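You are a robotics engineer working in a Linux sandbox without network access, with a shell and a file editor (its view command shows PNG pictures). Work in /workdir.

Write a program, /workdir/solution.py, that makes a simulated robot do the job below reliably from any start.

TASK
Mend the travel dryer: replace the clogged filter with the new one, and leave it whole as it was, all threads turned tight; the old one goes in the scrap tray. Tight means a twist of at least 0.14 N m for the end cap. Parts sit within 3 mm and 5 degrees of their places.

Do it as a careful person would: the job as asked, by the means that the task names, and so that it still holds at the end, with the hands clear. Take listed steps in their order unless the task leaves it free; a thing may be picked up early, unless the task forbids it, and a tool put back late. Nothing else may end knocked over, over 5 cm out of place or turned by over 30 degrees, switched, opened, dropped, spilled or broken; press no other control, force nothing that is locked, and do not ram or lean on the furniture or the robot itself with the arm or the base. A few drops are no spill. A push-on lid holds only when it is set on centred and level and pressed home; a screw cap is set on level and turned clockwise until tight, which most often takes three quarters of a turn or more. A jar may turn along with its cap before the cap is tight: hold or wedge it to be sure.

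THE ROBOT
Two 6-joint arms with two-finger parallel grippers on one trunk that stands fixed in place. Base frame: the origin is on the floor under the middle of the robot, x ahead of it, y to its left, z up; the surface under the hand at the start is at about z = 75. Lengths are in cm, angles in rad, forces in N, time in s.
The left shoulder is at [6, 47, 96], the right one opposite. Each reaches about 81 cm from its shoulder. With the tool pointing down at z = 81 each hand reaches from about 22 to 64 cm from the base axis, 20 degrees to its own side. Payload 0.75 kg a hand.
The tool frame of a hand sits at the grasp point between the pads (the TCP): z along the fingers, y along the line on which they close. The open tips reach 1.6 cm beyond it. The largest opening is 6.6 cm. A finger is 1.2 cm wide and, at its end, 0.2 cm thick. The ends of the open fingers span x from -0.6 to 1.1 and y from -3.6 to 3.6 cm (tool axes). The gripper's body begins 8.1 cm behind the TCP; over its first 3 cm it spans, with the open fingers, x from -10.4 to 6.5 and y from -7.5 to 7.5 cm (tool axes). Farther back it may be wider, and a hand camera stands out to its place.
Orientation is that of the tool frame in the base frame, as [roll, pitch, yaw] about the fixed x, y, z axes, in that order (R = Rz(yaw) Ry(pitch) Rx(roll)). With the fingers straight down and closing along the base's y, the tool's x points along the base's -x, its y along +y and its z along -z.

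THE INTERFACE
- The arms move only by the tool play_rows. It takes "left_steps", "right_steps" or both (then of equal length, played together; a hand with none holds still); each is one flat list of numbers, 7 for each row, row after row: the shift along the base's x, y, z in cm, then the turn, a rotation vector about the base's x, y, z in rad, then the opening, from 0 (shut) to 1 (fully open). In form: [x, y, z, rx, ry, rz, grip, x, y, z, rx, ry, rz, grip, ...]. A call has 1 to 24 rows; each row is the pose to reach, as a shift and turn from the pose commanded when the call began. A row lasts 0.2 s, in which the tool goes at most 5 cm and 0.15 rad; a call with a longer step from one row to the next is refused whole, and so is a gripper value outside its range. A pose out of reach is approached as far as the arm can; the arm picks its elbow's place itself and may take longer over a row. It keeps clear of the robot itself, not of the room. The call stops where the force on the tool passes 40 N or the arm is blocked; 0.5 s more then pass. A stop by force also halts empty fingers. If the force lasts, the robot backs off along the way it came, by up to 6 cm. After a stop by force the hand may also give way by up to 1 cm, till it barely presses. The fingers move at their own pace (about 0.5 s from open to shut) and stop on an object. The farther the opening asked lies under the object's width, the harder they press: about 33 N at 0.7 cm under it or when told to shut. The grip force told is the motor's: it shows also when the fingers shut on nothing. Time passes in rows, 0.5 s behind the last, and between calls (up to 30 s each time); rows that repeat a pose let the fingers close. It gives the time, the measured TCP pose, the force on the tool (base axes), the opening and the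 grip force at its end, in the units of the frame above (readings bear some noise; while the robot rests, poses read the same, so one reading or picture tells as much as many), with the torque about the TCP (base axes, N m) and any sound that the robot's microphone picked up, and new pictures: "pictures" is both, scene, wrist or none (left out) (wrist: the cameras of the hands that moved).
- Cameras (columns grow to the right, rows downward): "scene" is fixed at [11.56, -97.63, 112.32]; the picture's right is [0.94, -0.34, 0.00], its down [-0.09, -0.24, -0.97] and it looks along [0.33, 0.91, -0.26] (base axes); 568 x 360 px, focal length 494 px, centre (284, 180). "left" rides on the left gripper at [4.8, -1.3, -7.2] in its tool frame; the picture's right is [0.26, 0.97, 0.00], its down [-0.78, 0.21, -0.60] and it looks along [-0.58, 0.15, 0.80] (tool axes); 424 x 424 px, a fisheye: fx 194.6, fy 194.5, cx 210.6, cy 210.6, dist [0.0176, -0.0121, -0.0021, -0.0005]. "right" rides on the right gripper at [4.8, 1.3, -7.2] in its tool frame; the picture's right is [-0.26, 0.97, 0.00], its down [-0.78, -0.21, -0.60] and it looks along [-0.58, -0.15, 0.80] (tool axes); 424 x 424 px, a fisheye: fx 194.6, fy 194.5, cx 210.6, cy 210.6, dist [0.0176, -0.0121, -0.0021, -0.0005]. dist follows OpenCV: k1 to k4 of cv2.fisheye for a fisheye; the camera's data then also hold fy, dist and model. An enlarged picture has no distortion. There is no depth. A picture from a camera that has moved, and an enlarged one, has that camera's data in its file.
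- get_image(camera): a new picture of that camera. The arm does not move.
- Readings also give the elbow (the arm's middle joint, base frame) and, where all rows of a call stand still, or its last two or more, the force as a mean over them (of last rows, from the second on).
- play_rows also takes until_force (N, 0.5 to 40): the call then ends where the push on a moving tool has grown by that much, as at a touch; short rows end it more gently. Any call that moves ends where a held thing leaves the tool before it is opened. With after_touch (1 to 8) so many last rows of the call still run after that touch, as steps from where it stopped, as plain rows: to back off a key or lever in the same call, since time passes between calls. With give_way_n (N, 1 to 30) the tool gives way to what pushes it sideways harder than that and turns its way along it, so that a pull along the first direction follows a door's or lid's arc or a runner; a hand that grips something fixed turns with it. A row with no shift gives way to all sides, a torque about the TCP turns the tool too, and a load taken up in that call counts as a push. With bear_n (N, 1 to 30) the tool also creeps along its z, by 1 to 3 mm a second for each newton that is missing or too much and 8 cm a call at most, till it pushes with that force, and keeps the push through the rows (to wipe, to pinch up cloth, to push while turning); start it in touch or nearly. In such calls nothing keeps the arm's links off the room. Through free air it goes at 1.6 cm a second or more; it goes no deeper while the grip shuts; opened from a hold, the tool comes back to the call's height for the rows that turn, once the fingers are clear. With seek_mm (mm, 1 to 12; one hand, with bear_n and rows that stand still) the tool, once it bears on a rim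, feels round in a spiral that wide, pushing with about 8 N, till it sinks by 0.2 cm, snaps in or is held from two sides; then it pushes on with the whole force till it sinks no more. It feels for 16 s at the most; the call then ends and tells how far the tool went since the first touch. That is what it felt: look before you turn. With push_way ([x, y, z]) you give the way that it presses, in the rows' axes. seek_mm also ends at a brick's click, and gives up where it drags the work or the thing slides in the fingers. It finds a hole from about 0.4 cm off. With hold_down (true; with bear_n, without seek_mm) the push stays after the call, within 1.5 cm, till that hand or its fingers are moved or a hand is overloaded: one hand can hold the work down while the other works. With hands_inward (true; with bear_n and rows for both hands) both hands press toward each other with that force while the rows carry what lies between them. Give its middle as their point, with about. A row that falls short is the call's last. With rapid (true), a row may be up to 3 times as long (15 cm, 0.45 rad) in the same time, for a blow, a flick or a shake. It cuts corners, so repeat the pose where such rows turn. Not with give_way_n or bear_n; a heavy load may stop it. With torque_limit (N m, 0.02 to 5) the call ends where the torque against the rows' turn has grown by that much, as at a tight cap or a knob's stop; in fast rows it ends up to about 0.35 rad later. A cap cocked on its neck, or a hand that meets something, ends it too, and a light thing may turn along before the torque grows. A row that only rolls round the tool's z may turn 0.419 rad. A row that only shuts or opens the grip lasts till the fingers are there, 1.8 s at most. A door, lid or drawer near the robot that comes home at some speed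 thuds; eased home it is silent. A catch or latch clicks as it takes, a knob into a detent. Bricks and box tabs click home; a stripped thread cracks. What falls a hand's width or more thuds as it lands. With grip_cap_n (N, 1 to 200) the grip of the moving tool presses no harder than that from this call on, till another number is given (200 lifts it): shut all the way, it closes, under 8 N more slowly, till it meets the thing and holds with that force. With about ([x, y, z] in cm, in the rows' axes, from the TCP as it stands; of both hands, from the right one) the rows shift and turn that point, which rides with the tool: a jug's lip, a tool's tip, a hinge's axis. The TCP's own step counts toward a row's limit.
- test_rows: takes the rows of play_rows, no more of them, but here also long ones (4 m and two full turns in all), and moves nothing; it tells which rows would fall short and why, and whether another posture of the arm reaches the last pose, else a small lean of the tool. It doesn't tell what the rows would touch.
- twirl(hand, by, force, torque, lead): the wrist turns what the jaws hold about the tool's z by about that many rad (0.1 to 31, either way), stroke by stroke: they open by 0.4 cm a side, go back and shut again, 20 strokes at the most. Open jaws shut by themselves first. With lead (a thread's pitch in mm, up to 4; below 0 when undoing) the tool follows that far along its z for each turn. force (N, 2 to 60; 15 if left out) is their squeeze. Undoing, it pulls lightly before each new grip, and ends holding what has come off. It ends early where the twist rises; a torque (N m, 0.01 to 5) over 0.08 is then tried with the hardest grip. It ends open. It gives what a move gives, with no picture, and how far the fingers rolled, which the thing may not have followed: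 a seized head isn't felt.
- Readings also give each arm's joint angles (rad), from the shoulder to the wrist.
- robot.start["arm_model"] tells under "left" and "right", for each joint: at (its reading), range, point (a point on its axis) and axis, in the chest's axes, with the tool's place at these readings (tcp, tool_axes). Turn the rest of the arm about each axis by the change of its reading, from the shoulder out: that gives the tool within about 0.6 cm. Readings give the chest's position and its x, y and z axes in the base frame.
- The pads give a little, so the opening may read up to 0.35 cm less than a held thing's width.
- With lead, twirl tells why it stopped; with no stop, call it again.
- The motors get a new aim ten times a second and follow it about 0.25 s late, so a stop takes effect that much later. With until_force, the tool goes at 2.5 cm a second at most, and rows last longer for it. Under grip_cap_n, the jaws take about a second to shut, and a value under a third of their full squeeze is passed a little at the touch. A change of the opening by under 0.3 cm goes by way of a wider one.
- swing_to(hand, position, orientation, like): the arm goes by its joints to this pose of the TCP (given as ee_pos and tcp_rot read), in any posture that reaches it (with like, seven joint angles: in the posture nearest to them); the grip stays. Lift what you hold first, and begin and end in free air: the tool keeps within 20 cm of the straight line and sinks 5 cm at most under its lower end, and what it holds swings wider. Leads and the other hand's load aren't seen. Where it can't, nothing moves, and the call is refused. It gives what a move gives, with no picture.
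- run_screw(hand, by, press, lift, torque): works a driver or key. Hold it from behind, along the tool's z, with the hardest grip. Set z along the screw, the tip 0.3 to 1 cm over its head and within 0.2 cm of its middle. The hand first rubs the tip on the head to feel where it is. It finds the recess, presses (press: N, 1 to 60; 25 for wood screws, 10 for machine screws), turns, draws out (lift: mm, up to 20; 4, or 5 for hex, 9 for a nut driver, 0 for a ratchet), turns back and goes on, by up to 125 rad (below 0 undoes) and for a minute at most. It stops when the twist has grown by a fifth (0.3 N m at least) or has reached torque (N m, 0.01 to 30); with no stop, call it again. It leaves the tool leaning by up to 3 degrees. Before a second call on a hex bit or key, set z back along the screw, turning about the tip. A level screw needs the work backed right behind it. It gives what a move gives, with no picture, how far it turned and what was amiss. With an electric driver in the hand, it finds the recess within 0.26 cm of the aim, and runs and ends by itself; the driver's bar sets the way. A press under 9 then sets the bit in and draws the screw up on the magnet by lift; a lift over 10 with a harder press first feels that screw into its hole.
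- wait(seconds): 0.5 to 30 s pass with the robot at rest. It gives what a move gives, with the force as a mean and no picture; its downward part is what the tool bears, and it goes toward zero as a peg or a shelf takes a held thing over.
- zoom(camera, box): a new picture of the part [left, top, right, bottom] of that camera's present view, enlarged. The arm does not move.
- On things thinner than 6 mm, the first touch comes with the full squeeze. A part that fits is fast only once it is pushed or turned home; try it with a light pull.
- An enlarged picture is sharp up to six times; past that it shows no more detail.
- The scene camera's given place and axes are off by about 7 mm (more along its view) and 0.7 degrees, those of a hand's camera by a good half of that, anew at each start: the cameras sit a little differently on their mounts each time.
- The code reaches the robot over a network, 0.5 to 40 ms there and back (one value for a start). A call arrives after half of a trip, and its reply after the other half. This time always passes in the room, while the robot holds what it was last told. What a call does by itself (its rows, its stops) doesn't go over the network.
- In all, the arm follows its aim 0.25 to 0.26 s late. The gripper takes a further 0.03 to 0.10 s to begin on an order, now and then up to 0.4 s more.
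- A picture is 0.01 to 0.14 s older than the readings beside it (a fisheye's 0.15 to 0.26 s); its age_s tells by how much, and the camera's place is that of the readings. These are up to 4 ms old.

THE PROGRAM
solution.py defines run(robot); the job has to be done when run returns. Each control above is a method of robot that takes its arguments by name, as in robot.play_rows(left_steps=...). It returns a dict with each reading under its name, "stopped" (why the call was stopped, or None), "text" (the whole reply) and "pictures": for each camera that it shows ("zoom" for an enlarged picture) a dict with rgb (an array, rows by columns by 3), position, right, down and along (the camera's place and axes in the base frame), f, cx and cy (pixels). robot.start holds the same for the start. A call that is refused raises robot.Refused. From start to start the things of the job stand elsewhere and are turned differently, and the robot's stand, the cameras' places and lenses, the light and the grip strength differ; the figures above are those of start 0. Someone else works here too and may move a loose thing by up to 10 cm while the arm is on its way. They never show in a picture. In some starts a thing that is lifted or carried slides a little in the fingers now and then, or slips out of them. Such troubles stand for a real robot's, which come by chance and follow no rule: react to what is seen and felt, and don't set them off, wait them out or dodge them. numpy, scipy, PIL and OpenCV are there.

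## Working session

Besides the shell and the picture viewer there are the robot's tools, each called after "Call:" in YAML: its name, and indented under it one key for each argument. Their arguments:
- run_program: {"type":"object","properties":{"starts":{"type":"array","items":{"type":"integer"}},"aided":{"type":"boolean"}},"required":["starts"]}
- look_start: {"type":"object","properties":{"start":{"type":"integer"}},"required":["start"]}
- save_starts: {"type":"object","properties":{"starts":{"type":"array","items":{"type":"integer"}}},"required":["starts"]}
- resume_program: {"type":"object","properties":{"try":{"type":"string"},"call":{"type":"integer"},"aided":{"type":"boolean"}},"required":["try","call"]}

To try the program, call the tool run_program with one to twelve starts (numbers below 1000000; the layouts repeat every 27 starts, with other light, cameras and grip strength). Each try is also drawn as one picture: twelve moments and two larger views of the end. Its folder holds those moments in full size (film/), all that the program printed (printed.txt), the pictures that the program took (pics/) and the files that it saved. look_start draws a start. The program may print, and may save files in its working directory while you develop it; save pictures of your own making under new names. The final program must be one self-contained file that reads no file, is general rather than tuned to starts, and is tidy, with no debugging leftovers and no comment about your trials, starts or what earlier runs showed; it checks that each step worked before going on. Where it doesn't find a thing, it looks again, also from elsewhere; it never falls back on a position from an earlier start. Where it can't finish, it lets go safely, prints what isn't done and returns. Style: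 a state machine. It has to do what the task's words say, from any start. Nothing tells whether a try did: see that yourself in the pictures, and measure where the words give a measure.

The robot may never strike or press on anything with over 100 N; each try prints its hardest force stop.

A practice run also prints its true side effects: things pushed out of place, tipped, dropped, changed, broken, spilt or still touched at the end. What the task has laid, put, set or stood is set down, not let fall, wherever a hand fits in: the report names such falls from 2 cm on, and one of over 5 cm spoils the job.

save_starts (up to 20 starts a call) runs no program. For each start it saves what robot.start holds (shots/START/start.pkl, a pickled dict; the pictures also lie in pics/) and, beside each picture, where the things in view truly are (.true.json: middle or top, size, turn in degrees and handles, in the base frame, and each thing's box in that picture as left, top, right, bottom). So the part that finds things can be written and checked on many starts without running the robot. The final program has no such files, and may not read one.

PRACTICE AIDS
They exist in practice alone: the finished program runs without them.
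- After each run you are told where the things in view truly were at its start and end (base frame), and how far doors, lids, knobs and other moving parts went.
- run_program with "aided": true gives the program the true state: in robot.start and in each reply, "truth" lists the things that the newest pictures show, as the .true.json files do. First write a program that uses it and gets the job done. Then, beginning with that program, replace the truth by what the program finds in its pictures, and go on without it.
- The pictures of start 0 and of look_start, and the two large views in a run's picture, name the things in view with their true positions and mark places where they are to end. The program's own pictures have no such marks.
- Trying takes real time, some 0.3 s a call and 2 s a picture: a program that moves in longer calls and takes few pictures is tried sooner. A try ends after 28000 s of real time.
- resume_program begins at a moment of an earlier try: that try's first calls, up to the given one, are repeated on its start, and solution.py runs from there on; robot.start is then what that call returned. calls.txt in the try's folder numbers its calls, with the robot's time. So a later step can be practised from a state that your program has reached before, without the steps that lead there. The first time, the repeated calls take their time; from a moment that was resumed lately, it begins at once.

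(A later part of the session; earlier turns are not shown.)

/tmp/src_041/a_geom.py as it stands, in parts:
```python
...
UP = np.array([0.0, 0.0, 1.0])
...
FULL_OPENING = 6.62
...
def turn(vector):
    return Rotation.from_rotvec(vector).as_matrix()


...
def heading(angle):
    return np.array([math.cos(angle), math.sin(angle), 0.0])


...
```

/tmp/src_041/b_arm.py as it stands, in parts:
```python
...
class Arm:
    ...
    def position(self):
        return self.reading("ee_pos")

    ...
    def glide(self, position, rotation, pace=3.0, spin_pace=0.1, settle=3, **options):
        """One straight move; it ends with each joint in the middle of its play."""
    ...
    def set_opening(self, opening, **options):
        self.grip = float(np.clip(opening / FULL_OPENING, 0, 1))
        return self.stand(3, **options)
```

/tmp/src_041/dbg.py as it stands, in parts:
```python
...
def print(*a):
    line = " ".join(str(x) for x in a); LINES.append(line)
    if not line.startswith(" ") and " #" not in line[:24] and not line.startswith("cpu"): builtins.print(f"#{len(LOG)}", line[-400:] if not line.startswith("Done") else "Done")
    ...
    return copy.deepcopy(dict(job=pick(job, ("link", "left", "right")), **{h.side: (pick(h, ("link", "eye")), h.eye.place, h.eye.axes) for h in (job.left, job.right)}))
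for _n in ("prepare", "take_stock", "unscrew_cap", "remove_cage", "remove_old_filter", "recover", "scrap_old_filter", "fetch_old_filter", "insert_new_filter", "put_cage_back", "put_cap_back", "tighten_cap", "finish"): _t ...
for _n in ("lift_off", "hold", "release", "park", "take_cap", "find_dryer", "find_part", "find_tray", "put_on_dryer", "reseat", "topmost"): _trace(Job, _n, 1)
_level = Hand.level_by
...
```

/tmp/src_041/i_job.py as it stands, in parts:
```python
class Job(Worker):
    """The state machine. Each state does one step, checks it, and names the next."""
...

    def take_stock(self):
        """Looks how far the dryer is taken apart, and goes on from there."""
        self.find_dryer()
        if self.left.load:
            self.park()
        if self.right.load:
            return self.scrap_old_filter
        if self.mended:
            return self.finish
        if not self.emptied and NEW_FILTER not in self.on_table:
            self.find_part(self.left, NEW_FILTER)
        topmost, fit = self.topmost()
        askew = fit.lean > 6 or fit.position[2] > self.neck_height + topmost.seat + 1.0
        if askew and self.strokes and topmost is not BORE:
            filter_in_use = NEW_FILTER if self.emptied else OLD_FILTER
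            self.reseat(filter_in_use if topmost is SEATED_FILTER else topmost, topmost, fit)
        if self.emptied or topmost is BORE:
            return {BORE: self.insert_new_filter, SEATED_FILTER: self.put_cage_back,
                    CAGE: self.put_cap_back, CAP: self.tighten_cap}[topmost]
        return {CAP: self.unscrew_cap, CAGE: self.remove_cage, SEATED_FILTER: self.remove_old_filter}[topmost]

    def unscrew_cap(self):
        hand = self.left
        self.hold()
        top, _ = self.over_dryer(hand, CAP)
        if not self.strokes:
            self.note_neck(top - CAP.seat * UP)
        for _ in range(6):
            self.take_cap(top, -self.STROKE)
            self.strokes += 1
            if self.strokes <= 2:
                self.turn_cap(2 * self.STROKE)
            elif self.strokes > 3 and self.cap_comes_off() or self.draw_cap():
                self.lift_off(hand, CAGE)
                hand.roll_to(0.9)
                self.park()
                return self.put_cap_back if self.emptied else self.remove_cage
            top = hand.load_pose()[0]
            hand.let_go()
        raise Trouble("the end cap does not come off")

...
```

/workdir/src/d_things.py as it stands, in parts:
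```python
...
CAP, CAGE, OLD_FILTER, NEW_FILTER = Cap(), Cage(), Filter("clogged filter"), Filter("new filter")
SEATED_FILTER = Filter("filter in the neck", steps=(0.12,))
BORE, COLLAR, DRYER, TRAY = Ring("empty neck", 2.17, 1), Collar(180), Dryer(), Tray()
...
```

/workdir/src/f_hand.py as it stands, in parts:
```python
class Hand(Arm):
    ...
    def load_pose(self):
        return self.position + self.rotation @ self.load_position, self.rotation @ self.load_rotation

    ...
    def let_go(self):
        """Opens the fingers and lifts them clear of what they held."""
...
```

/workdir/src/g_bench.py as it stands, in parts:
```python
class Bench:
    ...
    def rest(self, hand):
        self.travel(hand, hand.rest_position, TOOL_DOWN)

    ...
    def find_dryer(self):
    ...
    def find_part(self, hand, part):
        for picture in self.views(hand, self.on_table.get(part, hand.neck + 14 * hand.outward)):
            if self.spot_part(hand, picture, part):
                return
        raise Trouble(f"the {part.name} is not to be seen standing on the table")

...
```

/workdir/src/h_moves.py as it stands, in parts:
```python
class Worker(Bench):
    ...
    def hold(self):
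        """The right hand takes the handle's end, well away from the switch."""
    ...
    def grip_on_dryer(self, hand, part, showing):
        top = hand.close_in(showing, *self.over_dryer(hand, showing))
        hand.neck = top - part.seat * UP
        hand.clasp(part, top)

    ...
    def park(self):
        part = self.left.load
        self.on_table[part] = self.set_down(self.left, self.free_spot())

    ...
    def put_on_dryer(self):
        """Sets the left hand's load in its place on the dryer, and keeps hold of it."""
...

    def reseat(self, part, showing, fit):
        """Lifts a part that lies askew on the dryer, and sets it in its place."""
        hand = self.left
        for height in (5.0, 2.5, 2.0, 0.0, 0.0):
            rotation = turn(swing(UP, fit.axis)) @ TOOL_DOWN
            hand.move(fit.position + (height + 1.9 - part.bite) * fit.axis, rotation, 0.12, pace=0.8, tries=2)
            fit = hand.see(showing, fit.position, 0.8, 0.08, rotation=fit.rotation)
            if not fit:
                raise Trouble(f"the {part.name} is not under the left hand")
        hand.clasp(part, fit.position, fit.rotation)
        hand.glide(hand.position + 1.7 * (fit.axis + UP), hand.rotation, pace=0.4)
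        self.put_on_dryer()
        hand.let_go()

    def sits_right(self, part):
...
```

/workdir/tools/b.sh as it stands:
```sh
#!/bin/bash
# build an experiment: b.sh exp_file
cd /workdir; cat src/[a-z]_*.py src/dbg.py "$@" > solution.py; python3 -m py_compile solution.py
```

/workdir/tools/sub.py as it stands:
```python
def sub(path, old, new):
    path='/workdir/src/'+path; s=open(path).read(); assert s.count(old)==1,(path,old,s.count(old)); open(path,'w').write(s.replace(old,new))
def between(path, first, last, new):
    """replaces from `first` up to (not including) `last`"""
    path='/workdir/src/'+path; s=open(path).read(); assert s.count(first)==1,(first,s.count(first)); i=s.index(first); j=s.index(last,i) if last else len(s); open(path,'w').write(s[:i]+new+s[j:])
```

```bash
cd /workdir && python3 - <<'E'
exec(open('tools/sub.py').read())
sub('h_moves.py','''    def reseat(self, part, showing, fit):
        """Lifts a part that lies askew on the dryer, and sets it in its place."""''','''    def lift_askew(self, part, showing, fit):
        """Grips a part that lies askew on the dryer along its own axis, and lifts it."""''')
sub('h_moves.py','''        hand.glide(hand.position + 1.7 * (fit.axis + UP), hand.rotation, pace=0.4)
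        self.put_on_dryer()
        hand.let_go()
''','''        hand.glide(hand.position + 1.7 * (fit.axis + UP), hand.rotation, pace=0.4)
''')
between('i_job.py','    def take_stock(self):','    def unscrew_cap(self):','''    def take_stock(self):
        """Finds the dryer and the new filter, and frees the hands."""
        self.find_dryer()
        if self.left.load:
            self.park()
        if self.right.load:
            return self.scrap_old_filter
        if self.mended:
            return self.finish
        if not self.emptied and NEW_FILTER not in self.on_table:
            self.find_part(self.left, NEW_FILTER)
        return self.inspect

    def inspect(self):
        """Looks how far the dryer is taken apart, and goes on from there."""
        topmost, fit = self.topmost()
        askew = fit.lean > 6 or fit.position[2] > self.neck_height + topmost.seat + 1.0
        if askew and self.strokes and topmost is not BORE:
            return self.clear_askew_part
        return self.state_for(topmost)

    def state_for(self, topmost):
        if self.emptied or topmost is BORE:
            return {BORE: self.insert_new_filter, SEATED_FILTER: self.put_cage_back,
                    CAGE: self.put_cap_back, CAP: self.tighten_cap}[topmost]
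        return {CAP: self.unscrew_cap, CAGE: self.remove_cage, SEATED_FILTER: self.remove_old_filter}[topmost]

    def clear_askew_part(self):
        """Sets an askew filter straight in the neck; an askew cap or cage goes on the table."""
        self.hold()
        topmost, fit = self.topmost()
        if topmost is SEATED_FILTER:
            self.lift_askew(NEW_FILTER if self.emptied else OLD_FILTER, topmost, fit)
            self.put_on_dryer()
            self.left.let_go()
        elif topmost is not BORE:
            self.lift_askew(topmost, topmost, fit)
            self.park()
            return self.inspect
        return self.state_for(topmost)

''')
sub('i_job.py','''                return self.put_cap_back if self.emptied else self.remove_cage
''','''                return self.inspect
''')
sub('dbg.py','"take_stock", "unscrew_cap"','"take_stock", "inspect", "clear_askew_part", "unscrew_cap"')
sub('dbg.py','"reseat", "topmost"','"lift_askew", "topmost"')
E
cat > src/exp14.py <<'E'


_inspect = Job.inspect
SKEWED = []
def inspect(self):
    if CAP in self.on_table and not SKEWED:
        SKEWED.append(1); hand = self.left
        self.grip_on_dryer(hand, CAGE, CAGE)
        top, rot = hand.load_pose(); way = (abs(self.link.robot.start["left_ee_pos"][0]) * 7777) % 6.283
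        side = np.cross(heading(way), UP); tip = turn(0.27 * heading(way)); goal = top + 0.55 * UP + 1.3 * side
        hand.glide(hand.position + 0.6 * UP, hand.rotation, pace=0.3)
        R = tip @ hand.rotation
        for up in (0.2, 0.0): hand.glide(goal + up * UP - R @ hand.load_position, R, pace=0.3, spin_pace=0.03)
        hand.load = None; hand.set_opening(FULL_OPENING)
        hand.glide(hand.position + 4 * tip[:, 2], hand.rotation, pace=0.8)
        print("SKEWED", round(math.degrees(way)))
        self.rest(hand)
    return _inspect(self)
Job.inspect = inspect
def remove_old_filter(self):
    print("cage is off"); return None
Job.remove_old_filter = remove_old_filter
E
tools/b.sh src/exp14.py && echo ok
```

```text
ok
```

Call:
run_program:
  starts: [3,5,11]

```text
start 3: the program ran to its end; ended at 225 s after 131 calls; force stops 0; side effects: hd body is still touched; picture: runs/046_start3/film.png
truly, at the start (base frame, cm): cordless travel dryer middle [28.7, -2.5, 83.4], turned -131.0 degrees; new filter middle [37.1, 15.0, 76.5], turned 44.0 degrees; end cap middle [31.3, 0.4, 92.5], turned -131.0 degrees; scrap tray top [31.5, -26.4, 75.4], turned -114.0 degrees; scrap tray middle [31.5, -26.4, 76.4], turned -114.0 degrees; old toothbrush middle [51.0, -3.5, 75.8], turned -10.0 degrees; brush-cleaning rake middle [50.1, 3.0, 75.7], turned 10.0 degrees; sponge middle [50.0, 20.0, 76.6]; dryer leaflet middle [66.5, -28.5, 88.3], turned -90.0 degrees
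truly, at the end (base frame, cm): cordless travel dryer middle [28.6, -2.3, 83.4], turned -130.0 degrees; new filter middle [37.1, 15.0, 76.5], turned 44.0 degrees; mesh cage middle [38.5, 23.9, 75.9], turned -103.0 degrees; end cap middle [29.1, 20.9, 76.7], turned -19.0 degrees; clogged filter middle [31.1, 0.7, 91.9], turned -129.0 degrees; sponge middle [50.0, 20.0, 76.6]; lilac hairbrush middle [55.6, 11.0, 76.4], turned 3.0 degrees; scrap tray middle [31.5, -26.4, 76.4], turned -114.0 degrees; hair dryer plug middle [52.8, 42.5, 79.1], turned -90.0 degrees; brush-cleaning rake middle [50.1, 3.0, 75.7], turned 10.0 degrees; plastic cup middle [65.5, 20.0, 80.0], turned -90.0 degrees; old toothbrush middle [51.0, -3.5, 75.8], turned -10.0 degrees; spray bottle middle [69.0, 44.5, 88.5], turned 0.0 degrees; spray bottle trigger middle [65.3, 44.5, 97.5], turned to -0.0 degrees (shut 0.0, open 20.0); hair dryer middle [71.7, 31.2, 78.5], turned -90.0 degrees; hair dryer cord middle [52.7, 47.8, 50.6]
truly, parts that move: spray bottle trigger turns from 0 (shut) to 20 (open) degrees: -0 at the start, -0 to -0 on the way, -0 at the end
#99 SKEWED 120
#131 cage is off
#131 Done

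start 5: the program ran to its end; ended at 219 s after 125 calls; force stops 0; side effects: hd body is still touched; picture: runs/046_start5/film.png
truly, at the start (base frame, cm): cordless travel dryer middle [32.9, 7.0, 83.4], turned -39.0 degrees; new filter middle [30.6, 21.7, 76.5], turned -97.0 degrees; end cap middle [29.9, 9.5, 92.5], turned -39.0 degrees; scrap tray top [30.5, -14.8, 75.4], turned -75.0 degrees; scrap tray middle [30.5, -14.8, 76.4], turned -75.0 degrees; old toothbrush middle [56.0, 6.5, 75.8], turned -10.0 degrees; brush-cleaning rake middle [55.1, 13.0, 75.7], turned 10.0 degrees
truly, at the end (base frame, cm): cordless travel dryer middle [32.7, 7.4, 83.5], turned -39.0 degrees; new filter middle [30.6, 21.7, 76.5], turned -97.0 degrees; mesh cage middle [38.9, 23.0, 75.9], turned -84.0 degrees; end cap middle [35.1, 32.6, 76.7], turned 117.0 degrees; clogged filter middle [29.6, 9.8, 92.0], turned -39.0 degrees; scrap tray top [30.5, -14.8, 75.4], turned -75.0 degrees; sponge middle [55.0, 30.0, 76.6]; brush-cleaning rake middle [55.1, 13.0, 75.7], turned 10.0 degrees; old toothbrush middle [56.0, 6.5, 75.8], turned -10.0 degrees; scrap tray middle [30.5, -14.8, 76.4], turned -75.0 degrees; lilac hairbrush middle [60.6, 21.0, 76.4], turned 3.0 degrees; plastic cup middle [70.5, 30.0, 80.0], turned -90.0 degrees; hair dryer plug middle [57.8, 52.5, 79.1], turned -90.0 degrees; dryer leaflet middle [71.5, -18.5, 88.3], turned -90.0 degrees
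truly, parts that move: top left table drawer slides from 0 (shut) to 344 (open) mm: 0 at the start, 0 to 0 on the way, 0 at the end; centre table drawer slides from 0 (shut) to 344 (open) mm: 0 at the start, 0 to 0 on the way, 0 at the end
#103 SKEWED 219
#125 cage is off
#125 Done

start 11: the program ran to its end; ended at 230 s after 133 calls; force stops 0; side effects: hd body is still touched; picture: runs/046_start11/film.png
truly, at the start (base frame, cm): cordless travel dryer middle [25.3, 1.5, 83.4], turned -84.0 degrees; new filter middle [38.4, 3.2, 76.5], turned -167.0 degrees; end cap middle [24.9, 5.4, 92.5], turned -84.0 degrees; scrap tray top [27.0, -20.1, 75.4], turned -108.0 degrees; scrap tray middle [27.0, -20.1, 76.4], turned -108.0 degrees; sponge middle [50.0, 20.0, 76.6]; old toothbrush middle [51.0, -3.5, 75.8], turned -10.0 degrees; brush-cleaning rake middle [50.1, 3.0, 75.7], turned 10.0 degrees; lilac hairbrush middle [55.6, 11.0, 76.4], turned 3.0 degrees; dryer leaflet middle [66.5, -28.5, 88.3], turned -90.0 degrees; hair dryer plug middle [52.8, 42.5, 79.1], turned -90.0 degrees; plastic cup middle [65.5, 20.0, 80.0], turned -90.0 degrees
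truly, at the end (base frame, cm): cordless travel dryer middle [25.2, 1.6, 83.4], turned -82.0 degrees; new filter middle [38.4, 3.2, 76.5], turned -167.0 degrees; mesh cage middle [32.5, 32.4, 75.9], turned -143.0 degrees; end cap middle [29.3, 23.0, 76.7], turned 34.0 degrees; clogged filter middle [24.6, 5.5, 91.9], turned -72.0 degrees; scrap tray top [27.0, -20.1, 75.4], turned -108.0 degrees; scrap tray middle [27.0, -20.1, 76.4], turned -108.0 degrees; sponge middle [50.0, 20.0, 76.6]; hair dryer plug middle [52.8, 42.5, 79.1], turned -90.0 degrees; old toothbrush middle [51.0, -3.5, 75.8], turned -10.0 degrees; brush-cleaning rake middle [50.1, 3.0, 75.7], turned 10.0 degrees; lilac hairbrush middle [55.6, 11.0, 76.4], turned 3.0 degrees; plastic cup middle [65.5, 20.0, 80.0], turned -90.0 degrees; hair dryer cord middle [52.7, 47.9, 50.6]; spray bottle middle [69.0, 44.5, 88.5], turned 0.0 degrees; spray bottle trigger middle [65.3, 44.5, 97.5], turned to -0.0 degrees (shut 0.0, open 20.0)
truly, parts that move: spray bottle trigger turns from 0 (shut) to 20 (open) degrees: -0 at the start, -0 to -0 on the way, -0 at the end
#101 SKEWED 332
#133 cage is off
#133 Done
```

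```bash
cd /workdir && cat > src/exp14.py <<'E'


_inspect = Job.inspect
SKEWED = []
def inspect(self):
    state = _inspect(self)
    if state.__name__ in ("remove_cage", "remove_old_filter") and state.__name__ not in SKEWED:
        SKEWED.append(state.__name__); print("FORCED", state.__name__)
        return self.clear_askew_part
    return state
Job.inspect = inspect
E
tools/b.sh src/exp14.py && echo ok
```

```text
ok
```

Call:
run_program:
  starts: [5,168786]

```text
start 5: the program ran to its end; ended at 570 s after 355 calls; force stops 0; side effects: none; picture: runs/047_start5/film.png
truly, at the start (base frame, cm): cordless travel dryer middle [32.9, 7.0, 83.4], turned -39.0 degrees; new filter middle [30.6, 21.7, 76.5], turned -97.0 degrees; end cap middle [29.9, 9.5, 92.5], turned -39.0 degrees; scrap tray top [30.5, -14.8, 75.4], turned -75.0 degrees; scrap tray middle [30.5, -14.8, 76.4], turned -75.0 degrees; old toothbrush middle [56.0, 6.5, 75.8], turned -10.0 degrees; brush-cleaning rake middle [55.1, 13.0, 75.7], turned 10.0 degrees
truly, at the end (base frame, cm): cordless travel dryer middle [32.7, 7.4, 83.4], turned -38.0 degrees; end cap middle [29.7, 9.8, 92.5], turned 114.0 degrees; clogged filter middle [30.6, -14.3, 76.9], turned -16.0 degrees; scrap tray top [30.5, -14.8, 75.4], turned -75.0 degrees; scrap tray middle [30.5, -14.8, 76.4], turned -75.0 degrees; sponge middle [55.0, 30.0, 76.6]; brush-cleaning rake middle [55.1, 13.0, 75.7], turned 10.0 degrees; hair dryer plug middle [57.8, 52.5, 79.1], turned -90.0 degrees
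truly, parts that move: top left table drawer slides from 0 (shut) to 344 (open) mm: 0 at the start, 0 to 0 on the way, 0 at the end; centre table drawer slides from 0 (shut) to 344 (open) mm: 0 at the start, 0 to 0 on the way, 0 at the end; spray bottle trigger turns from 0 (shut) to 20 (open) degrees: -0 at the start, -0 to -0 on the way, -0 at the end; hair dryer switch slides from 0 (shut) to 24 (open) mm: -0 at the start, -0 to -0 on the way, -0 at the end
#123 FORCED remove_old_filter
#355 Done

start 168786: the program ran to its end; ended at 619 s after 364 calls; force stops 0; side effects: none; picture: runs/047_start168786/film.png
truly, at the start (base frame, cm): cordless travel dryer middle [33.3, 10.9, 83.4], turned -145.0 degrees; new filter middle [36.3, 34.1, 76.5], turned -113.0 degrees; end cap middle [36.5, 13.1, 92.5], turned -145.0 degrees; scrap tray top [46.0, -10.0, 75.4], turned -68.0 degrees; scrap tray middle [46.0, -10.0, 76.4], turned -68.0 degrees; old toothbrush middle [56.0, 6.5, 75.8], turned -10.0 degrees; brush-cleaning rake middle [55.1, 13.0, 75.7], turned 10.0 degrees
truly, at the end (base frame, cm): cordless travel dryer middle [32.9, 11.5, 83.4], turned -142.0 degrees; end cap middle [36.0, 13.9, 92.5], turned -5.0 degrees; clogged filter middle [46.3, -10.0, 76.9], turned -129.0 degrees; scrap tray top [46.0, -10.0, 75.4], turned -68.0 degrees; sponge middle [55.0, 30.0, 76.6]; scrap tray middle [46.0, -10.0, 76.4], turned -68.0 degrees; brush-cleaning rake middle [55.1, 13.0, 75.7], turned 10.0 degrees; hair dryer plug middle [57.8, 52.5, 79.1], turned -90.0 degrees
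truly, parts that move: spray bottle trigger turns from 0 (shut) to 20 (open) degrees: -0 at the start, -0 to -0 on the way, -0 at the end; top left table drawer slides from 0 (shut) to 344 (open) mm: 0 at the start, 0 to 0 on the way, 0 at the end; centre table drawer slides from 0 (shut) to 344 (open) mm: 0 at the start, 0 to 0 on the way, 0 at the end; middle left table drawer slides from 0 (shut) to 344 (open) mm: 0 at the start, 0 to 0 on the way, 0 at the end; hair dryer switch slides from 0 (shut) to 24 (open) mm: -0 at the start, -0 to -0 on the way, -0 at the end
#85 FORCED remove_cage
#115 FORCED remove_old_filter
#201 Trouble: the new filter is not under the left hand
#364 Done
```

```bash
cd /workdir && grep -n "^[a-zA-Z]" runs/047_start5/debug.txt | cut -c1-80 | head -40; awk '/^inspect/{c++} c==2' runs/047_start5/debug.txt | head -40 | cut -c1-150
```

```text
1:prepare #0 t=0
4:take_stock #7 t=8
5:find_dryer #7 t=8
9:find_part #10 t=11 left new filter
11:inspect #13 t=18
12:topmost #13 t=18
14:unscrew_cap #16 t=22
15:hold #16 t=22
28:take_cap #30 t=54
34:take_cap #46 t=87
39:take_cap #60 t=119
47:lift_off #72 t=142 left mesh cage
50:park #75 t=146
54:inspect #83 t=161
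55:topmost #83 t=161
59:clear_askew_part #89 t=165
60:hold #89 t=165
61:topmost #89 t=165
63:lift_askew #92 t=168 mesh cage mesh cage
70:park #108 t=191
74:inspect #116 t=206
75:topmost #116 t=206
80:FORCED remove_old_filter
81:clear_askew_part #123 t=210
82:hold #123 t=210
83:topmost #123 t=210
88:lift_askew #128 t=210 clogged filter filter in the neck
95:put_on_dryer #143 t=235
96:hold #143 t=235
113:remove_old_filter #154 t=252
114:release #155 t=255
116:find_tray #159 t=264
128:lift_off #176 t=286 right empty neck
132:scrap_old_filter #179 t=289
139:insert_new_filter #192 t=312
140:hold #192 t=312
148:topmost #202 t=329
155:put_on_dryer #216 t=348
156:hold #216 t=348
174:put_cage_back #229 t=367
inspect #83 t=161
topmost #83 t=161
  #87 see mesh cage: [30.4   8.6  94.06] d=[ 0.15 -0.07  0.93] tilt=[-0.5 -3.2] share=0.39 
  #88 see rim: [30.89  8.38 93.7 ] d=[ 0.64 -0.29  0.56] tilt=[-0.  -4.9] share=0.81 
  #89 see mesh cage: [30.82  8.41 93.81] d=[-0.85  0.08  0.68] tilt=[-1.6 -6. ] share=0.86 
clear_askew_part #89 t=165
hold #89 t=165
topmost #89 t=165
  #92 see mesh cage: [30.89  8.42 93.77] d=[-0.26 -0.07  0.64] tilt=[-1.9 -5.8] share=0.81 
lift_askew #92 t=168 mesh cage mesh cage
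  #95 see mesh cage: [30.91  8.52 93.92] d=[0.02 0.1  0.15] tilt=[-2.1 -5.9] share=0.85 
  #97 see mesh cage: [30.93  8.49 93.92] d=[ 0.01 -0.03  0.  ] tilt=[-2.4 -5.7] share=0.77 
  #100 see mesh cage: [30.93  8.59 93.83] d=[-0.    0.09 -0.09] tilt=[-2.9 -6.7] share=0.71 
  #103 see mesh cage: [30.85  8.67 94.  ] d=[-0.07  0.08  0.17] tilt=[-1.9 -5.5] share=0.83 
  #106 see mesh cage: [30.82  8.7  93.93] d=[-0.03  0.04 -0.07] tilt=[-1.9 -5.4] share=0.84 
    #107 t=188 l {'grip_cap_n': 32} p=[30.73  8.6  94.38] F=[2.6, -5.9, 0.5] T=[0.04, 0.01, 0.04] w=4.61 gf=32.7 j6=1.079 
park #108 t=191
  #112 see mesh cage: [39.29 23.63 81.39] d=[ 0.01  0.01 -0.01] tilt=[0.3 1.2] share=0.94 
    load True [-0.08  0.01  0.47] [0.3 0.4] 4.61
    #114 t=202 l {'bear_n': 4, 'push_way': [0, 0, -1]} p=[39.62 23.44 77.19] F=[-2.7, 3.5, 9.0] T=[-0.06, 0.31, -0.03] w=4.61 gf=33.3 j6=0.145 
```

```bash
cd /workdir && python3 tools/fits.py 3 480 047s5:89 047s5:74 047s5:119 -r && sed -n 39,53p runs/047_start5/debug.txt | cut -c1-200 && cat tools/calls.py && python3 tools/calls.py 047s5 66 78 && sed -n 74,95p runs/047_start5/debug.txt | cut -c1-150
```

```text
take_cap #60 t=119
  #63 see end cap: [30.46 10.37 94.42] d=[-0.09 -0.17 -0.06] tilt=[-0.3 -0.5] share=0.90 
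  #65 see end cap: [30.53 10.42 94.45] d=[0.07 0.06 0.02] tilt=[-0.3 -0. ] share=0.86 
  #67 see end cap: [30.48 10.42 94.47] d=[-0.04  0.    0.03] tilt=[-0.1 -0.1] share=0.86 
    #68 t=131 l {'grip_cap_n': 32} p=[30.53 10.49 93.78] F=[-1.6, 3.0, 0.4] T=[-0.14, 0.03, -0.09] w=5.77 gf=33.2 j6=-2.824 
    #69 t=134 l {'bear_n': 1, 'push_way': [0, 0, 1], 'torque_limit': 0.45} p=[30.35 10.41 94.07] F=[-2.7, 5.3, -6.3] T=[-0.49, 0.07, -0.12] w=5.77 gf=32.6 j6=-2.11 
    #70 t=136 l {'bear_n': 1, 'push_way': [0, 0, 1], 'torque_limit': 0.45} p=[30.46 10.53 94.1 ] F=[-2.4, 5.3, -2.0] T=[-0.06, -0.05, -0.1] w=5.77 gf=33.1 j6=-1.396 
    #71 t=138 l {'bear_n': 1, 'push_way': [0, 0, 1], 'torque_limit': 0.45} p=[30.59 10.65 94.52] F=[-1.7, 2.9, -2.4] T=[0.04, 0.09, -0.09] w=5.77 gf=32.9 j6=-0.686 
lift_off #72 t=142 left mesh cage
  #74 see end cap: [30.77 10.33 98.77] d=[0.03 0.01 0.  ] tilt=[-0.7 -1.3] share=0.87 
    load True [ 0.02  0.03 -0.7 ] [-0.1  0.1] 5.77
park #75 t=146
  #79 see end cap: [33.77 34.4  82.91] d=[-0.    0.   -0.01] tilt=[-0.6  0.6] share=0.87 
    load True [ 0.03  0.03 -0.69] [-0.2  0.1] 5.77
    #81 t=157 l {'bear_n': 4, 'push_way': [0, 0, -1]} p=[34.19 34.11 77.7 ] F=[0.3, 0.6, 6.6] T=[0.0, 0.28, -0.08] w=5.77 gf=32.7 j6=0.651 
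#!/usr/bin/env python3
"""calls.py run first last : readings after each call"""
import sys,pickle,glob,numpy as np
np.set_printoptions(precision=2,suppress=True,linewidth=220)
run=sys.argv[1].replace('s','_start'); d=pickle.load(open(f'/workdir/runs/{run}/log.pkl','rb'))
for n,c,kw,r in d['log']:
    if int(sys.argv[2])<=n<=int(sys.argv[3]) and c not in('zoom','get_image'):
        s=kw.get('hand') or ('left' if 'left_steps' in kw else 'right'); rows=np.array(kw.get(s+'_steps',[0]*7)).reshape(-1,7); o='right' if s=='left' else 'left'
        said=" | ".join(l for l in r['text'].split('\n') if l and not l.startswith(('left_','right_','chest','time','left j','right j')))
        print(n,f"t{r['time']:.0f}",s[0],len(rows),rows[-1][[0,1,2,5]],np.array(r[s+'_ee_pos']),'F',np.array(r[s+'_force']),'T',r[s+'_torque'][2],'w',r[s+'_gripper_width'],'j6',r[s+'_joint angles'][6],*(['oF',r[o+'_force'],np.array(r[o+'_ee_pos'])] if '-o' in sys.argv else []),*([np.array(r[s+'_joint angles'])] if '-j' in sys.argv else []),said[:140])
66 t130 l 5 [ 0.09 -0.22 -0.1   0.  ] [30.52 10.5  93.77] F [-1.1  3.1 -1.4] T -0.05 w 6.58 j6 -2.824 
68 t131 l 3 [0. 0. 0. 0.] [30.53 10.49 93.78] F [-1.6  3.   0.4] T -0.09 w 5.77 j6 -2.824 
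69 t134 l 9 [0.   0.   0.   0.71] [30.35 10.41 94.07] F [-2.7  5.3 -6.3] T -0.12 w 5.77 j6 -2.11 
70 t136 l 9 [0.18 0.08 0.   0.71] [30.46 10.53 94.1 ] F [-2.4  5.3 -2. ] T -0.1 w 5.77 j6 -1.396 
71 t138 l 9 [ 0.07 -0.04  0.    0.71] [30.59 10.65 94.52] F [-1.7  2.9 -2.4] T -0.09 w 5.77 j6 -0.686 
72 t142 l 13 [0.  0.  2.2 0. ] [30.75 10.37 96.74] F [ 2.5 -4.8 -0.6] T 0.04 w 5.77 j6 -0.688 
73 t144 l 8 [0.  0.  1.3 0. ] [30.75 10.33 98.07] F [ 2.3 -2.2 -1.4] T 0.08 w 5.77 j6 -0.689 
75 t146 l 5 [0.   0.   0.   1.57] [30.83 10.57 98.53] F [-3.6  7.1 -1.8] T -0.08 w 5.77 j6 0.901 
76 t149 l 10 [13.17 18.68  3.47  0.14] [ 43.9   29.06 101.88] F [-4.3  2.3 -3.1] T 0.1 w 5.77 j6 0.508 
78 t152 l 10 [ -9.88   5.16 -20.18  -0.02] [33.81 34.37 82.22] F [ 1.8 -0.9  1. ] T -0.05 w 5.77 j6 0.607 
inspect #116 t=206
topmost #116 t=206
  #120 see empty neck: [31.2   9.71 91.5 ] d=[-0.53  0.45  0.27] tilt=[ 1.4 -0.5] share=0.19 
  #121 see empty neck: [29.45  8.67 92.54] d=[-0.06 -0.31  1.3 ] tilt=[14.6  5.6] share=0.28 
  #122 see empty neck: [30.    8.72 92.66] d=[-0.71  0.39  1.43] tilt=[ 2.3 11.7] share=0.26 
  #123 see filter in the neck: [30.73  8.97 93.44] d=[-0.25 -0.12  0.61] tilt=[-2.4 -4.8] share=0.82 
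FORCED remove_old_filter
clear_askew_part #123 t=210
hold #123 t=210
topmost #123 t=210
  #125 see empty neck: [30.37  9.11 93.55] d=[-1.28 -0.24  2.32] tilt=[ 9.  -0.7] share=0.15 
  #126 see empty neck: [29.55  8.75 92.6 ] d=[ 0.12 -0.23  1.37] tilt=[ 6.3 -1.2] share=0.31 
  #127 see empty neck: [29.91  9.26 93.47] d=[-0.54 -0.64  2.24] tilt=[-2.9  2.3] share=0.24 
  #128 see filter in the neck: [30.7   9.02 93.44] d=[-0.19 -0.04  0.61] tilt=[-2.5 -4.9] share=0.85 
lift_askew #128 t=210 clogged filter filter in the neck
  #131 see filter in the neck: [30.78  9.04 93.56] d=[0.07 0.02 0.12] tilt=[-2.4 -4.8] share=0.85 
  #134 see filter in the neck: [30.74  9.06 93.59] d=[-0.04  0.02  0.03] tilt=[-2.7 -4.6] share=0.80 
  #137 see filter in the neck: [30.77  9.09 93.56] d=[ 0.03  0.04 -0.03] tilt=[-2.7 -4.7] share=0.81 
  #140 see filter in the neck: [30.72  9.1  93.57] d=[-0.05  0.01  0.01] tilt=[-2.7 -4.6] share=0.88 
  #141 see filter in the neck: [30.72  9.1  93.57] d=[-0. -0.  0.] tilt=[-2.8 -4.6] share=0.90 
    #142 t=232 l {'grip_cap_n': 32} p=[30.78  9.07 94.15] F=[2.1, -6.3, 0.7] T=[0.08, -0.04, 0.04] w=4.01 gf=32.9 j6=1.08 
put_on_dryer #143 t=235
```

View /tmp/m.png

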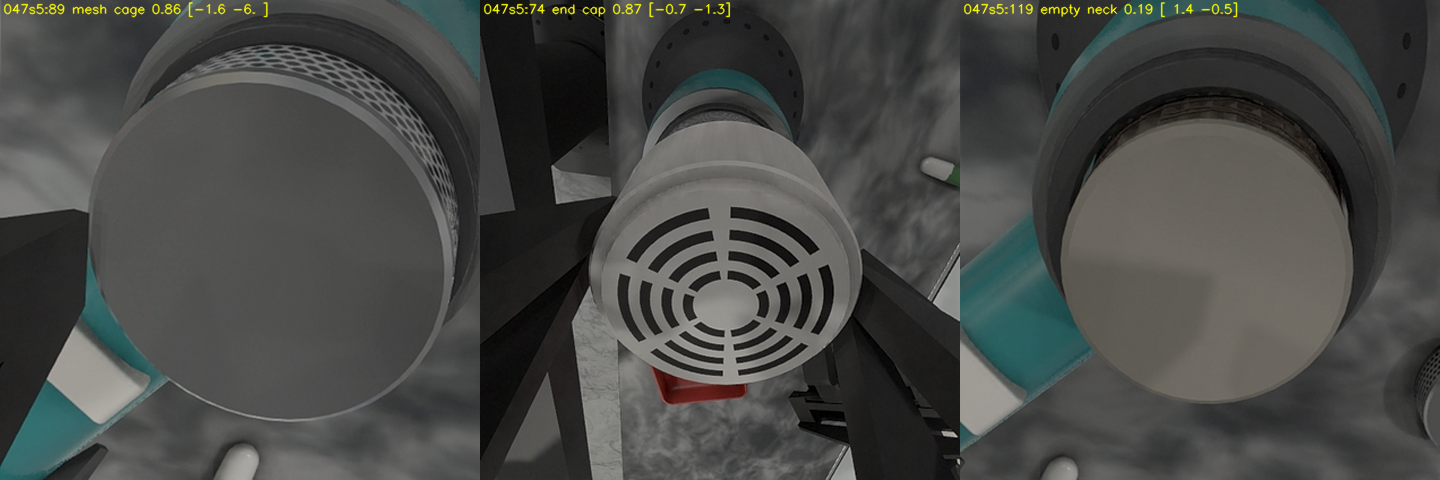

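```bash
cd /workdir && cat > /tmp/rh.py <<'E'
import sys,pickle,numpy as np
from scipy.spatial.transform import Rotation as Ro
np.set_printoptions(precision=2,suppress=True,linewidth=220)
d=pickle.load(open(f'/workdir/runs/{sys.argv[1].replace("s","_start")}/log.pkl','rb')); R0=None
for n,c,kw,r in d['log']:
    if int(sys.argv[2])<=n<=int(sys.argv[3]) and c not in('zoom','get_image'):
        R=Ro.from_euler('xyz',r['right_tcp_rot']); R0=R0 or R
        print(n,'L',np.array(r['left_ee_pos']),np.array(r['left_force']),'R',np.array(r['right_ee_pos']),np.degrees((R*R0.inv()).as_rotvec()).round(1),np.array(r['right_force']),np.array(r['right_torque']),r['right_gripper_width'])
E
python3 /tmp/rh.py 047s5 24 30; python3 /tmp/rh.py 047s5 66 78; echo; python3 /tmp/rh.py 041s47731 68 79;  sed -n 15,38p runs/047_start5/debug.txt | cut -c1-150; sed -n 95,130p runs/047_start5/debug.txt | cut -c1-150
```

```text
24 L [ 29.85  31.6  107.21] [ 1.3 -1.6  0.3] R [39.84  2.1  88.63] [0. 0. 0.] [-9.1 -5.6  1.1] [-0.03 -0.16 -0.03] 6.6
25 L [ 29.84  31.61 107.21] [ 1.3 -0.9  0.9] R [39.89  2.38 88.32] [0.4 0.4 0.4] [-8.4 -5.3  1.1] [-0.07 -0.19 -0.04] 6.6
26 L [ 29.84  31.61 107.21] [-0.8 -1.1  0.7] R [39.69  2.42 88.02] [-0.1  0.5 -0. ] [-0.9 -0.2 -3. ] [-0.07 -0.13 -0.04] 6.6
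27 L [ 29.84  31.61 107.21] [ 0.6 -1.5  0.2] R [39.69  2.4  88.02] [-0.4  0.6 -0. ] [-2.3 -2.6 -0.1] [-0.12  0.06 -0.1 ] 3.1
28 L [ 31.29  10.92 100.13] [-5.3  6.4 -2.1] R [39.69  2.4  88.03] [-0.3  0.5  0. ] [-2.  -1.1 -0.8] [-0.13  0.05 -0.1 ] 3.1
66 L [30.52 10.5  93.77] [-1.1  3.1 -1.4] R [39.39  2.66 88.11] [0. 0. 0.] [ 0.2  1.  -0.7] [-0.24  0.13 -0.07] 3.09
68 L [30.53 10.49 93.78] [-1.6  3.   0.4] R [39.41  2.65 88.12] [0. 0. 0.] [-0.3  0.5  0.9] [-0.22  0.01 -0.08] 3.09
69 L [30.35 10.41 94.07] [-2.7  5.3 -6.3] R [39.32  2.81 88.3 ] [ 0.8 -0.2  0.2] [-1.1  0.1 -1.4] [ 0.2  -0.1  -0.09] 3.09
70 L [30.46 10.53 94.1 ] [-2.4  5.3 -2. ] R [39.38  2.78 88.24] [0.3 0.  0. ] [ 1.5  2.4 -3.2] [ 0.07  0.19 -0.1 ] 3.09
71 L [30.59 10.65 94.52] [-1.7  2.9 -2.4] R [39.39  2.77 88.24] [ 0.2 -0.1  0. ] [ 1.9  2.4 -1.7] [ 0.1   0.21 -0.12] 3.09
72 L [30.75 10.37 96.74] [ 2.5 -4.8 -0.6] R [39.4   2.75 88.24] [ 0.2 -0.1  0. ] [ 1.6  1.6 -2.6] [ 0.04  0.2  -0.1 ] 3.09
73 L [30.75 10.33 98.07] [ 2.3 -2.2 -1.4] R [39.41  2.74 88.24] [ 0.1 -0.1  0. ] [ 1.1  1.5 -2. ] [ 0.02  0.15 -0.12] 3.09
75 L [30.83 10.57 98.53] [-3.6  7.1 -1.8] R [39.41  2.73 88.25] [ 0.1 -0.1  0. ] [ 0.8  2.6 -3.2] [ 0.07  0.19 -0.1 ] 3.09
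76 L [ 43.9   29.06 101.88] [-4.3  2.3 -3.1] R [39.41  2.72 88.27] [ 0.1 -0.1  0. ] [ 1.4  1.5 -2. ] [ 0.03  0.15 -0.07] 3.09
78 L [33.81 34.37 82.22] [ 1.8 -0.9  1. ] R [39.42  2.7  88.27] [ 0.1 -0.  -0. ] [ 0.6  1.8 -3.1] [ 0.03  0.12 -0.08] 3.09

68 L [35.25 10.1  94.08] [ 0.3 -1.1 -0.1] R [30.94  0.92 87.89] [0. 0. 0.] [-0.5  1.  -1.1] [-0.1  -0.01  0.05] 2.97
70 L [35.24 10.15 94.11] [-1.  -0.9  0.2] R [30.94  0.91 87.88] [0. 0. 0.] [ 0.   0.  -0.5] [-0.14 -0.07  0.03] 2.97
71 L [35.1  10.01 94.27] [-2.9  2.4 -2.2] R [30.87  0.96 87.91] [0.1 0.  0.2] [-0.3  0.3  1.1] [ 0.08 -0.05  0.11] 2.97
72 L [35.01 10.17 94.57] [-4.4  4.6 -2.5] R [30.75  1.02 87.9 ] [0.  0.  0.3] [-0.1  2.   0.5] [ 0.01 -0.08 -0.03] 2.97
73 L [35.41 10.31 94.92] [-3.7  3.3 -3.4] R [30.75  1.02 87.9 ] [0.  0.  0.3] [-0.6  0.8 -0.2] [-0.06 -0.07 -0.02] 2.97
74 L [35.63 10.18 97.18] [ 1.3 -2.2 -1.9] R [30.75  1.01 87.9 ] [ 0.  -0.   0.2] [ 0.2  1.1 -0.3] [ 0.01 -0.1   0.03] 2.97
75 L [35.62 10.2  98.42] [-1.3  0.4 -3.9] R [30.75  1.01 87.9 ] [ 0.  -0.   0.2] [-0.6  0.8 -0.3] [-0.03 -0.09  0.02] 2.97
77 L [35.87 10.48 98.95] [-6.8  9.2 -3.1] R [30.75  1.01 87.9 ] [ 0.  -0.   0.2] [-0.3  0.5  0.2] [-0.05 -0.09  0.01] 2.97
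78 L [ 43.89  28.88 101.81] [ 1.4 -1.4 -0.6] R [30.75  1.01 87.9 ] [ 0.1 -0.   0.3] [-1.   0.6  0.1] [-0.05 -0.06  0.01] 2.97
hold #16 t=22
    #18 t=30 r swing_to p=[41.52 -4.87 93.96] F=[-11.9, -5.9, 1.9] T=[0.08, -0.06, -0.07] w=6.6 gf=0.1 j6=0.613 
  #21 see dryer: [31.45 10.32 94.  ] d=[ 0.33 -0.4   2.2 ] tilt=[ 4.4 -1.1] share=0.77 yaw=-43 
  #21 see dryer: [31.46 10.32 94.  ] d=[-0.18 -0.93  2.2 ] tilt=[ 4.5 -0.9] share=0.77 yaw=-43 
    lean right [-1.1 -4.4  0. ] [31.56 10.3  92.89]
  #23 see dryer: [31.6  10.15 93.07] d=[ 0.04 -0.15  0.18] tilt=[ 0.4 -0.1] share=0.68 yaw=-43 
  #23 see dryer: [30.62 10.95 93.11] d=[-1.48  0.14  0.22] tilt=[ 1.1 -0.6] share=0.47 yaw=-51 
  #23 see dryer: [31.79  9.93 93.13] d=[0.7  0.22 0.24] tilt=[ 1.6 -1.1] share=0.53 yaw=-39 
  #23 see dryer: [31.18 10.54 93.04] d=[-1.68 -0.76  0.15] tilt=[-0.1  0.4] share=0.49 yaw=-54 
  #23 see dryer: [32.12  9.48 93.23] d=[1.47 0.56 0.35] tilt=[ 3.  -2.9] share=0.41 yaw=-34 
    #27 t=50 r {'grip_cap_n': 200} p=[39.69  2.4  88.02] F=[-2.3, -2.6, -0.1] T=[-0.12, 0.06, -0.1] w=3.1 gf=33.2 j6=0.646 
  #30 see end cap: [31.17 10.88 93.59] d=[ 0.39  0.08 -0.61] tilt=[-1.5 -5.6] share=0.90 
    lean left [-5.6  1.5  0. ] [31.   10.25 93.63]
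take_cap #30 t=54
  #33 see end cap: [30.84 10.36 93.78] d=[-0.16  0.11  0.15] tilt=[-0.2  0.3] share=0.90 
  #35 see end cap: [30.84 10.34 93.78] d=[ 0.   -0.03 -0.01] tilt=[-0.2  0.1] share=0.90 
  #37 see end cap: [30.8  10.34 93.8 ] d=[-0.03 -0.01  0.03] tilt=[0.1 0.1] share=0.90 
  #39 see end cap: [30.79 10.36 93.79] d=[-0.01  0.02 -0.01] tilt=[0.  0.1] share=0.90 
    #40 t=68 l {'grip_cap_n': 32} p=[30.78 10.42 93.23] F=[-0.8, -1.4, 0.8] T=[-0.03, -0.18, -0.01] w=5.77 gf=32.8 j6=-2.765 
take_cap #46 t=87
  #49 see end cap: [30.55 10.46 94.1 ] d=[-0.14 -0.07 -0.04] tilt=[-0.4 -0.4] share=0.90 
  #51 see end cap: [30.57 10.42 94.12] d=[ 0.02 -0.03  0.02] tilt=[-0.2 -0.1] share=0.90 
  #53 see end cap: [30.6  10.46 94.11] d=[ 0.04  0.05 -0.01] tilt=[-0.1 -0. ] share=0.90 
    #54 t=99 l {'grip_cap_n': 32} p=[30.55 10.52 93.48] F=[1.8, -3.2, 2.7] T=[0.23, -0.02, 0.04] w=5.69 gf=32.4 j6=-2.829 
put_on_dryer #143 t=235
hold #143 t=235
  #145 see clogged filter: [30.7   9.08 97.3 ] d=[-0.04  0.02  0.01] tilt=[-0.2 -0. ] share=0.79 
    load True [0.13 0.02 0.56] [-0.   0.2] 4.01
  #145 see dryer's neck: [30.8   9.45 91.23] d=[0.1  0.43 0.  ] tilt=[ 0. -0.] share=1.00 
  #147 see clogged filter: [30.53  9.48 95.35] d=[ 0.   -0.01 -0.01] tilt=[ 0.2 -0.1] share=0.87 
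    load True [0.12 0.02 0.57] [-0.   0.2] 4.01
  #147 see dryer's neck: [30.77  9.4  91.24] d=[-0.03 -0.05  0.  ] tilt=[0. 0.] share=0.85 
    off [-0.25  0.09  1.12] [ 0.2 -0.1] F [-0.6 -0.6 -2.1]
  #149 see clogged filter: [30.73  9.38 94.94] d=[0. 0. 0.] tilt=[-0.2  0.1] share=0.83 
    load True [0.12 0.02 0.57] [0.  0.1] 4.01
  #149 see dryer's neck: [30.78  9.36 91.24] d=[ 0.01 -0.04  0.  ] tilt=[0. 0.] share=0.87 
    off [-0.04  0.01  0.71] [-0.2  0.1] F [-0.8  0.7 -0.7]
  #151 see filter in the neck: [30.71  9.42 93.67] d=[-0.01 -0.    0.01] tilt=[0.1 0.2] share=0.90 
    load True [0.13 0.02 0.56] [-0.1  0.1] 4.01
  #151 see dryer's neck: [30.86  9.45 91.24] d=[0.08 0.09 0.  ] tilt=[0. 0.] share=0.79 
    off [-0.15 -0.04 -0.56] [0.1 0.2] F [-4.9  6.9 -0.9]
    #152 t=248 l {'bear_n': 5, 'push_way': [0, 0, -1]} p=[31.09  9.32 94.12] F=[-0.8, 0.1, 6.5] T=[0.02, 0.03, 0.0] w=4.01 gf=32.6 j6=1.03 
remove_old_filter #154 t=252
release #155 t=255
    #159 t=264 r swing_to p=[ 30.13 -31.84 106.44] F=[3.3, 2.7, 1.8] T=[-0.02, -0.1, -0.1] w=6.55 gf=0.1 j6=0.522 
find_tray #159 t=264
  #161 see scrap tray: [ 32.55 -14.01  76.83] d=[-0.26 -0.84  1.43] tilt=[-0.3 -0.9] share=0.87 
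  #164 see dryer: [30.52  9.4  92.06] d=[-0.34 -0.05  0.83] tilt=[ 2.3 -3.8] share=0.70 yaw=-39 
  #164 see dryer: [30.49  9.37 92.18] d=[-0.92 -0.59  0.95] tilt=[ 0.7 -0.4] share=0.66 yaw=-39 
  #165 see filter in the neck: [30.44  9.32 93.64] d=[-0.37 -0.57  0.8 ] tilt=[ 0.2 -0.7] share=0.85 
    lean right [-1.8 -4.8  0. ] [30.45  9.27 93.64]
  #167 see filter in the neck: [30.52  9.26 93.62] d=[ 0.07 -0.01 -0.01] tilt=[-0.1 -0.2] share=0.89 
  #169 see filter in the neck: [30.56  9.29 93.64] d=[0.03 0.04 0.02] tilt=[-0.1 -0.1] share=0.90 
  #171 see filter in the neck: [30.57  9.25 93.65] d=[ 0.02 -0.03  0.  ] tilt=[-0.4 -0. ] share=0.90 
  #173 see filter in the neck: [30.46  9.27 93.61] d=[-0.11  0.02 -0.04] tilt=[0.1 0.1] share=0.87 
  #175 see filter in the neck: [30.55  9.25 93.59] d=[ 0.09 -0.02 -0.01] tilt=[-0.2 -0. ] share=0.89 
    #176 t=286 r {'grip_cap_n': 32} p=[30.35  9.02 94.07] F=[7.0, 13.1, 4.0] T=[-0.12, 0.01, 0.05] w=4.02 gf=32.7 j6=-0.033 
lift_off #176 t=286 right empty neck
  #178 see clogged filter: [30.56  9.43 97.63] d=[0.01 0.06 0.04] tilt=[-1.2 -0.7] share=0.94 
    load True [-0.18  0.01  0.53] [-18.8   0.8] 4.02
```

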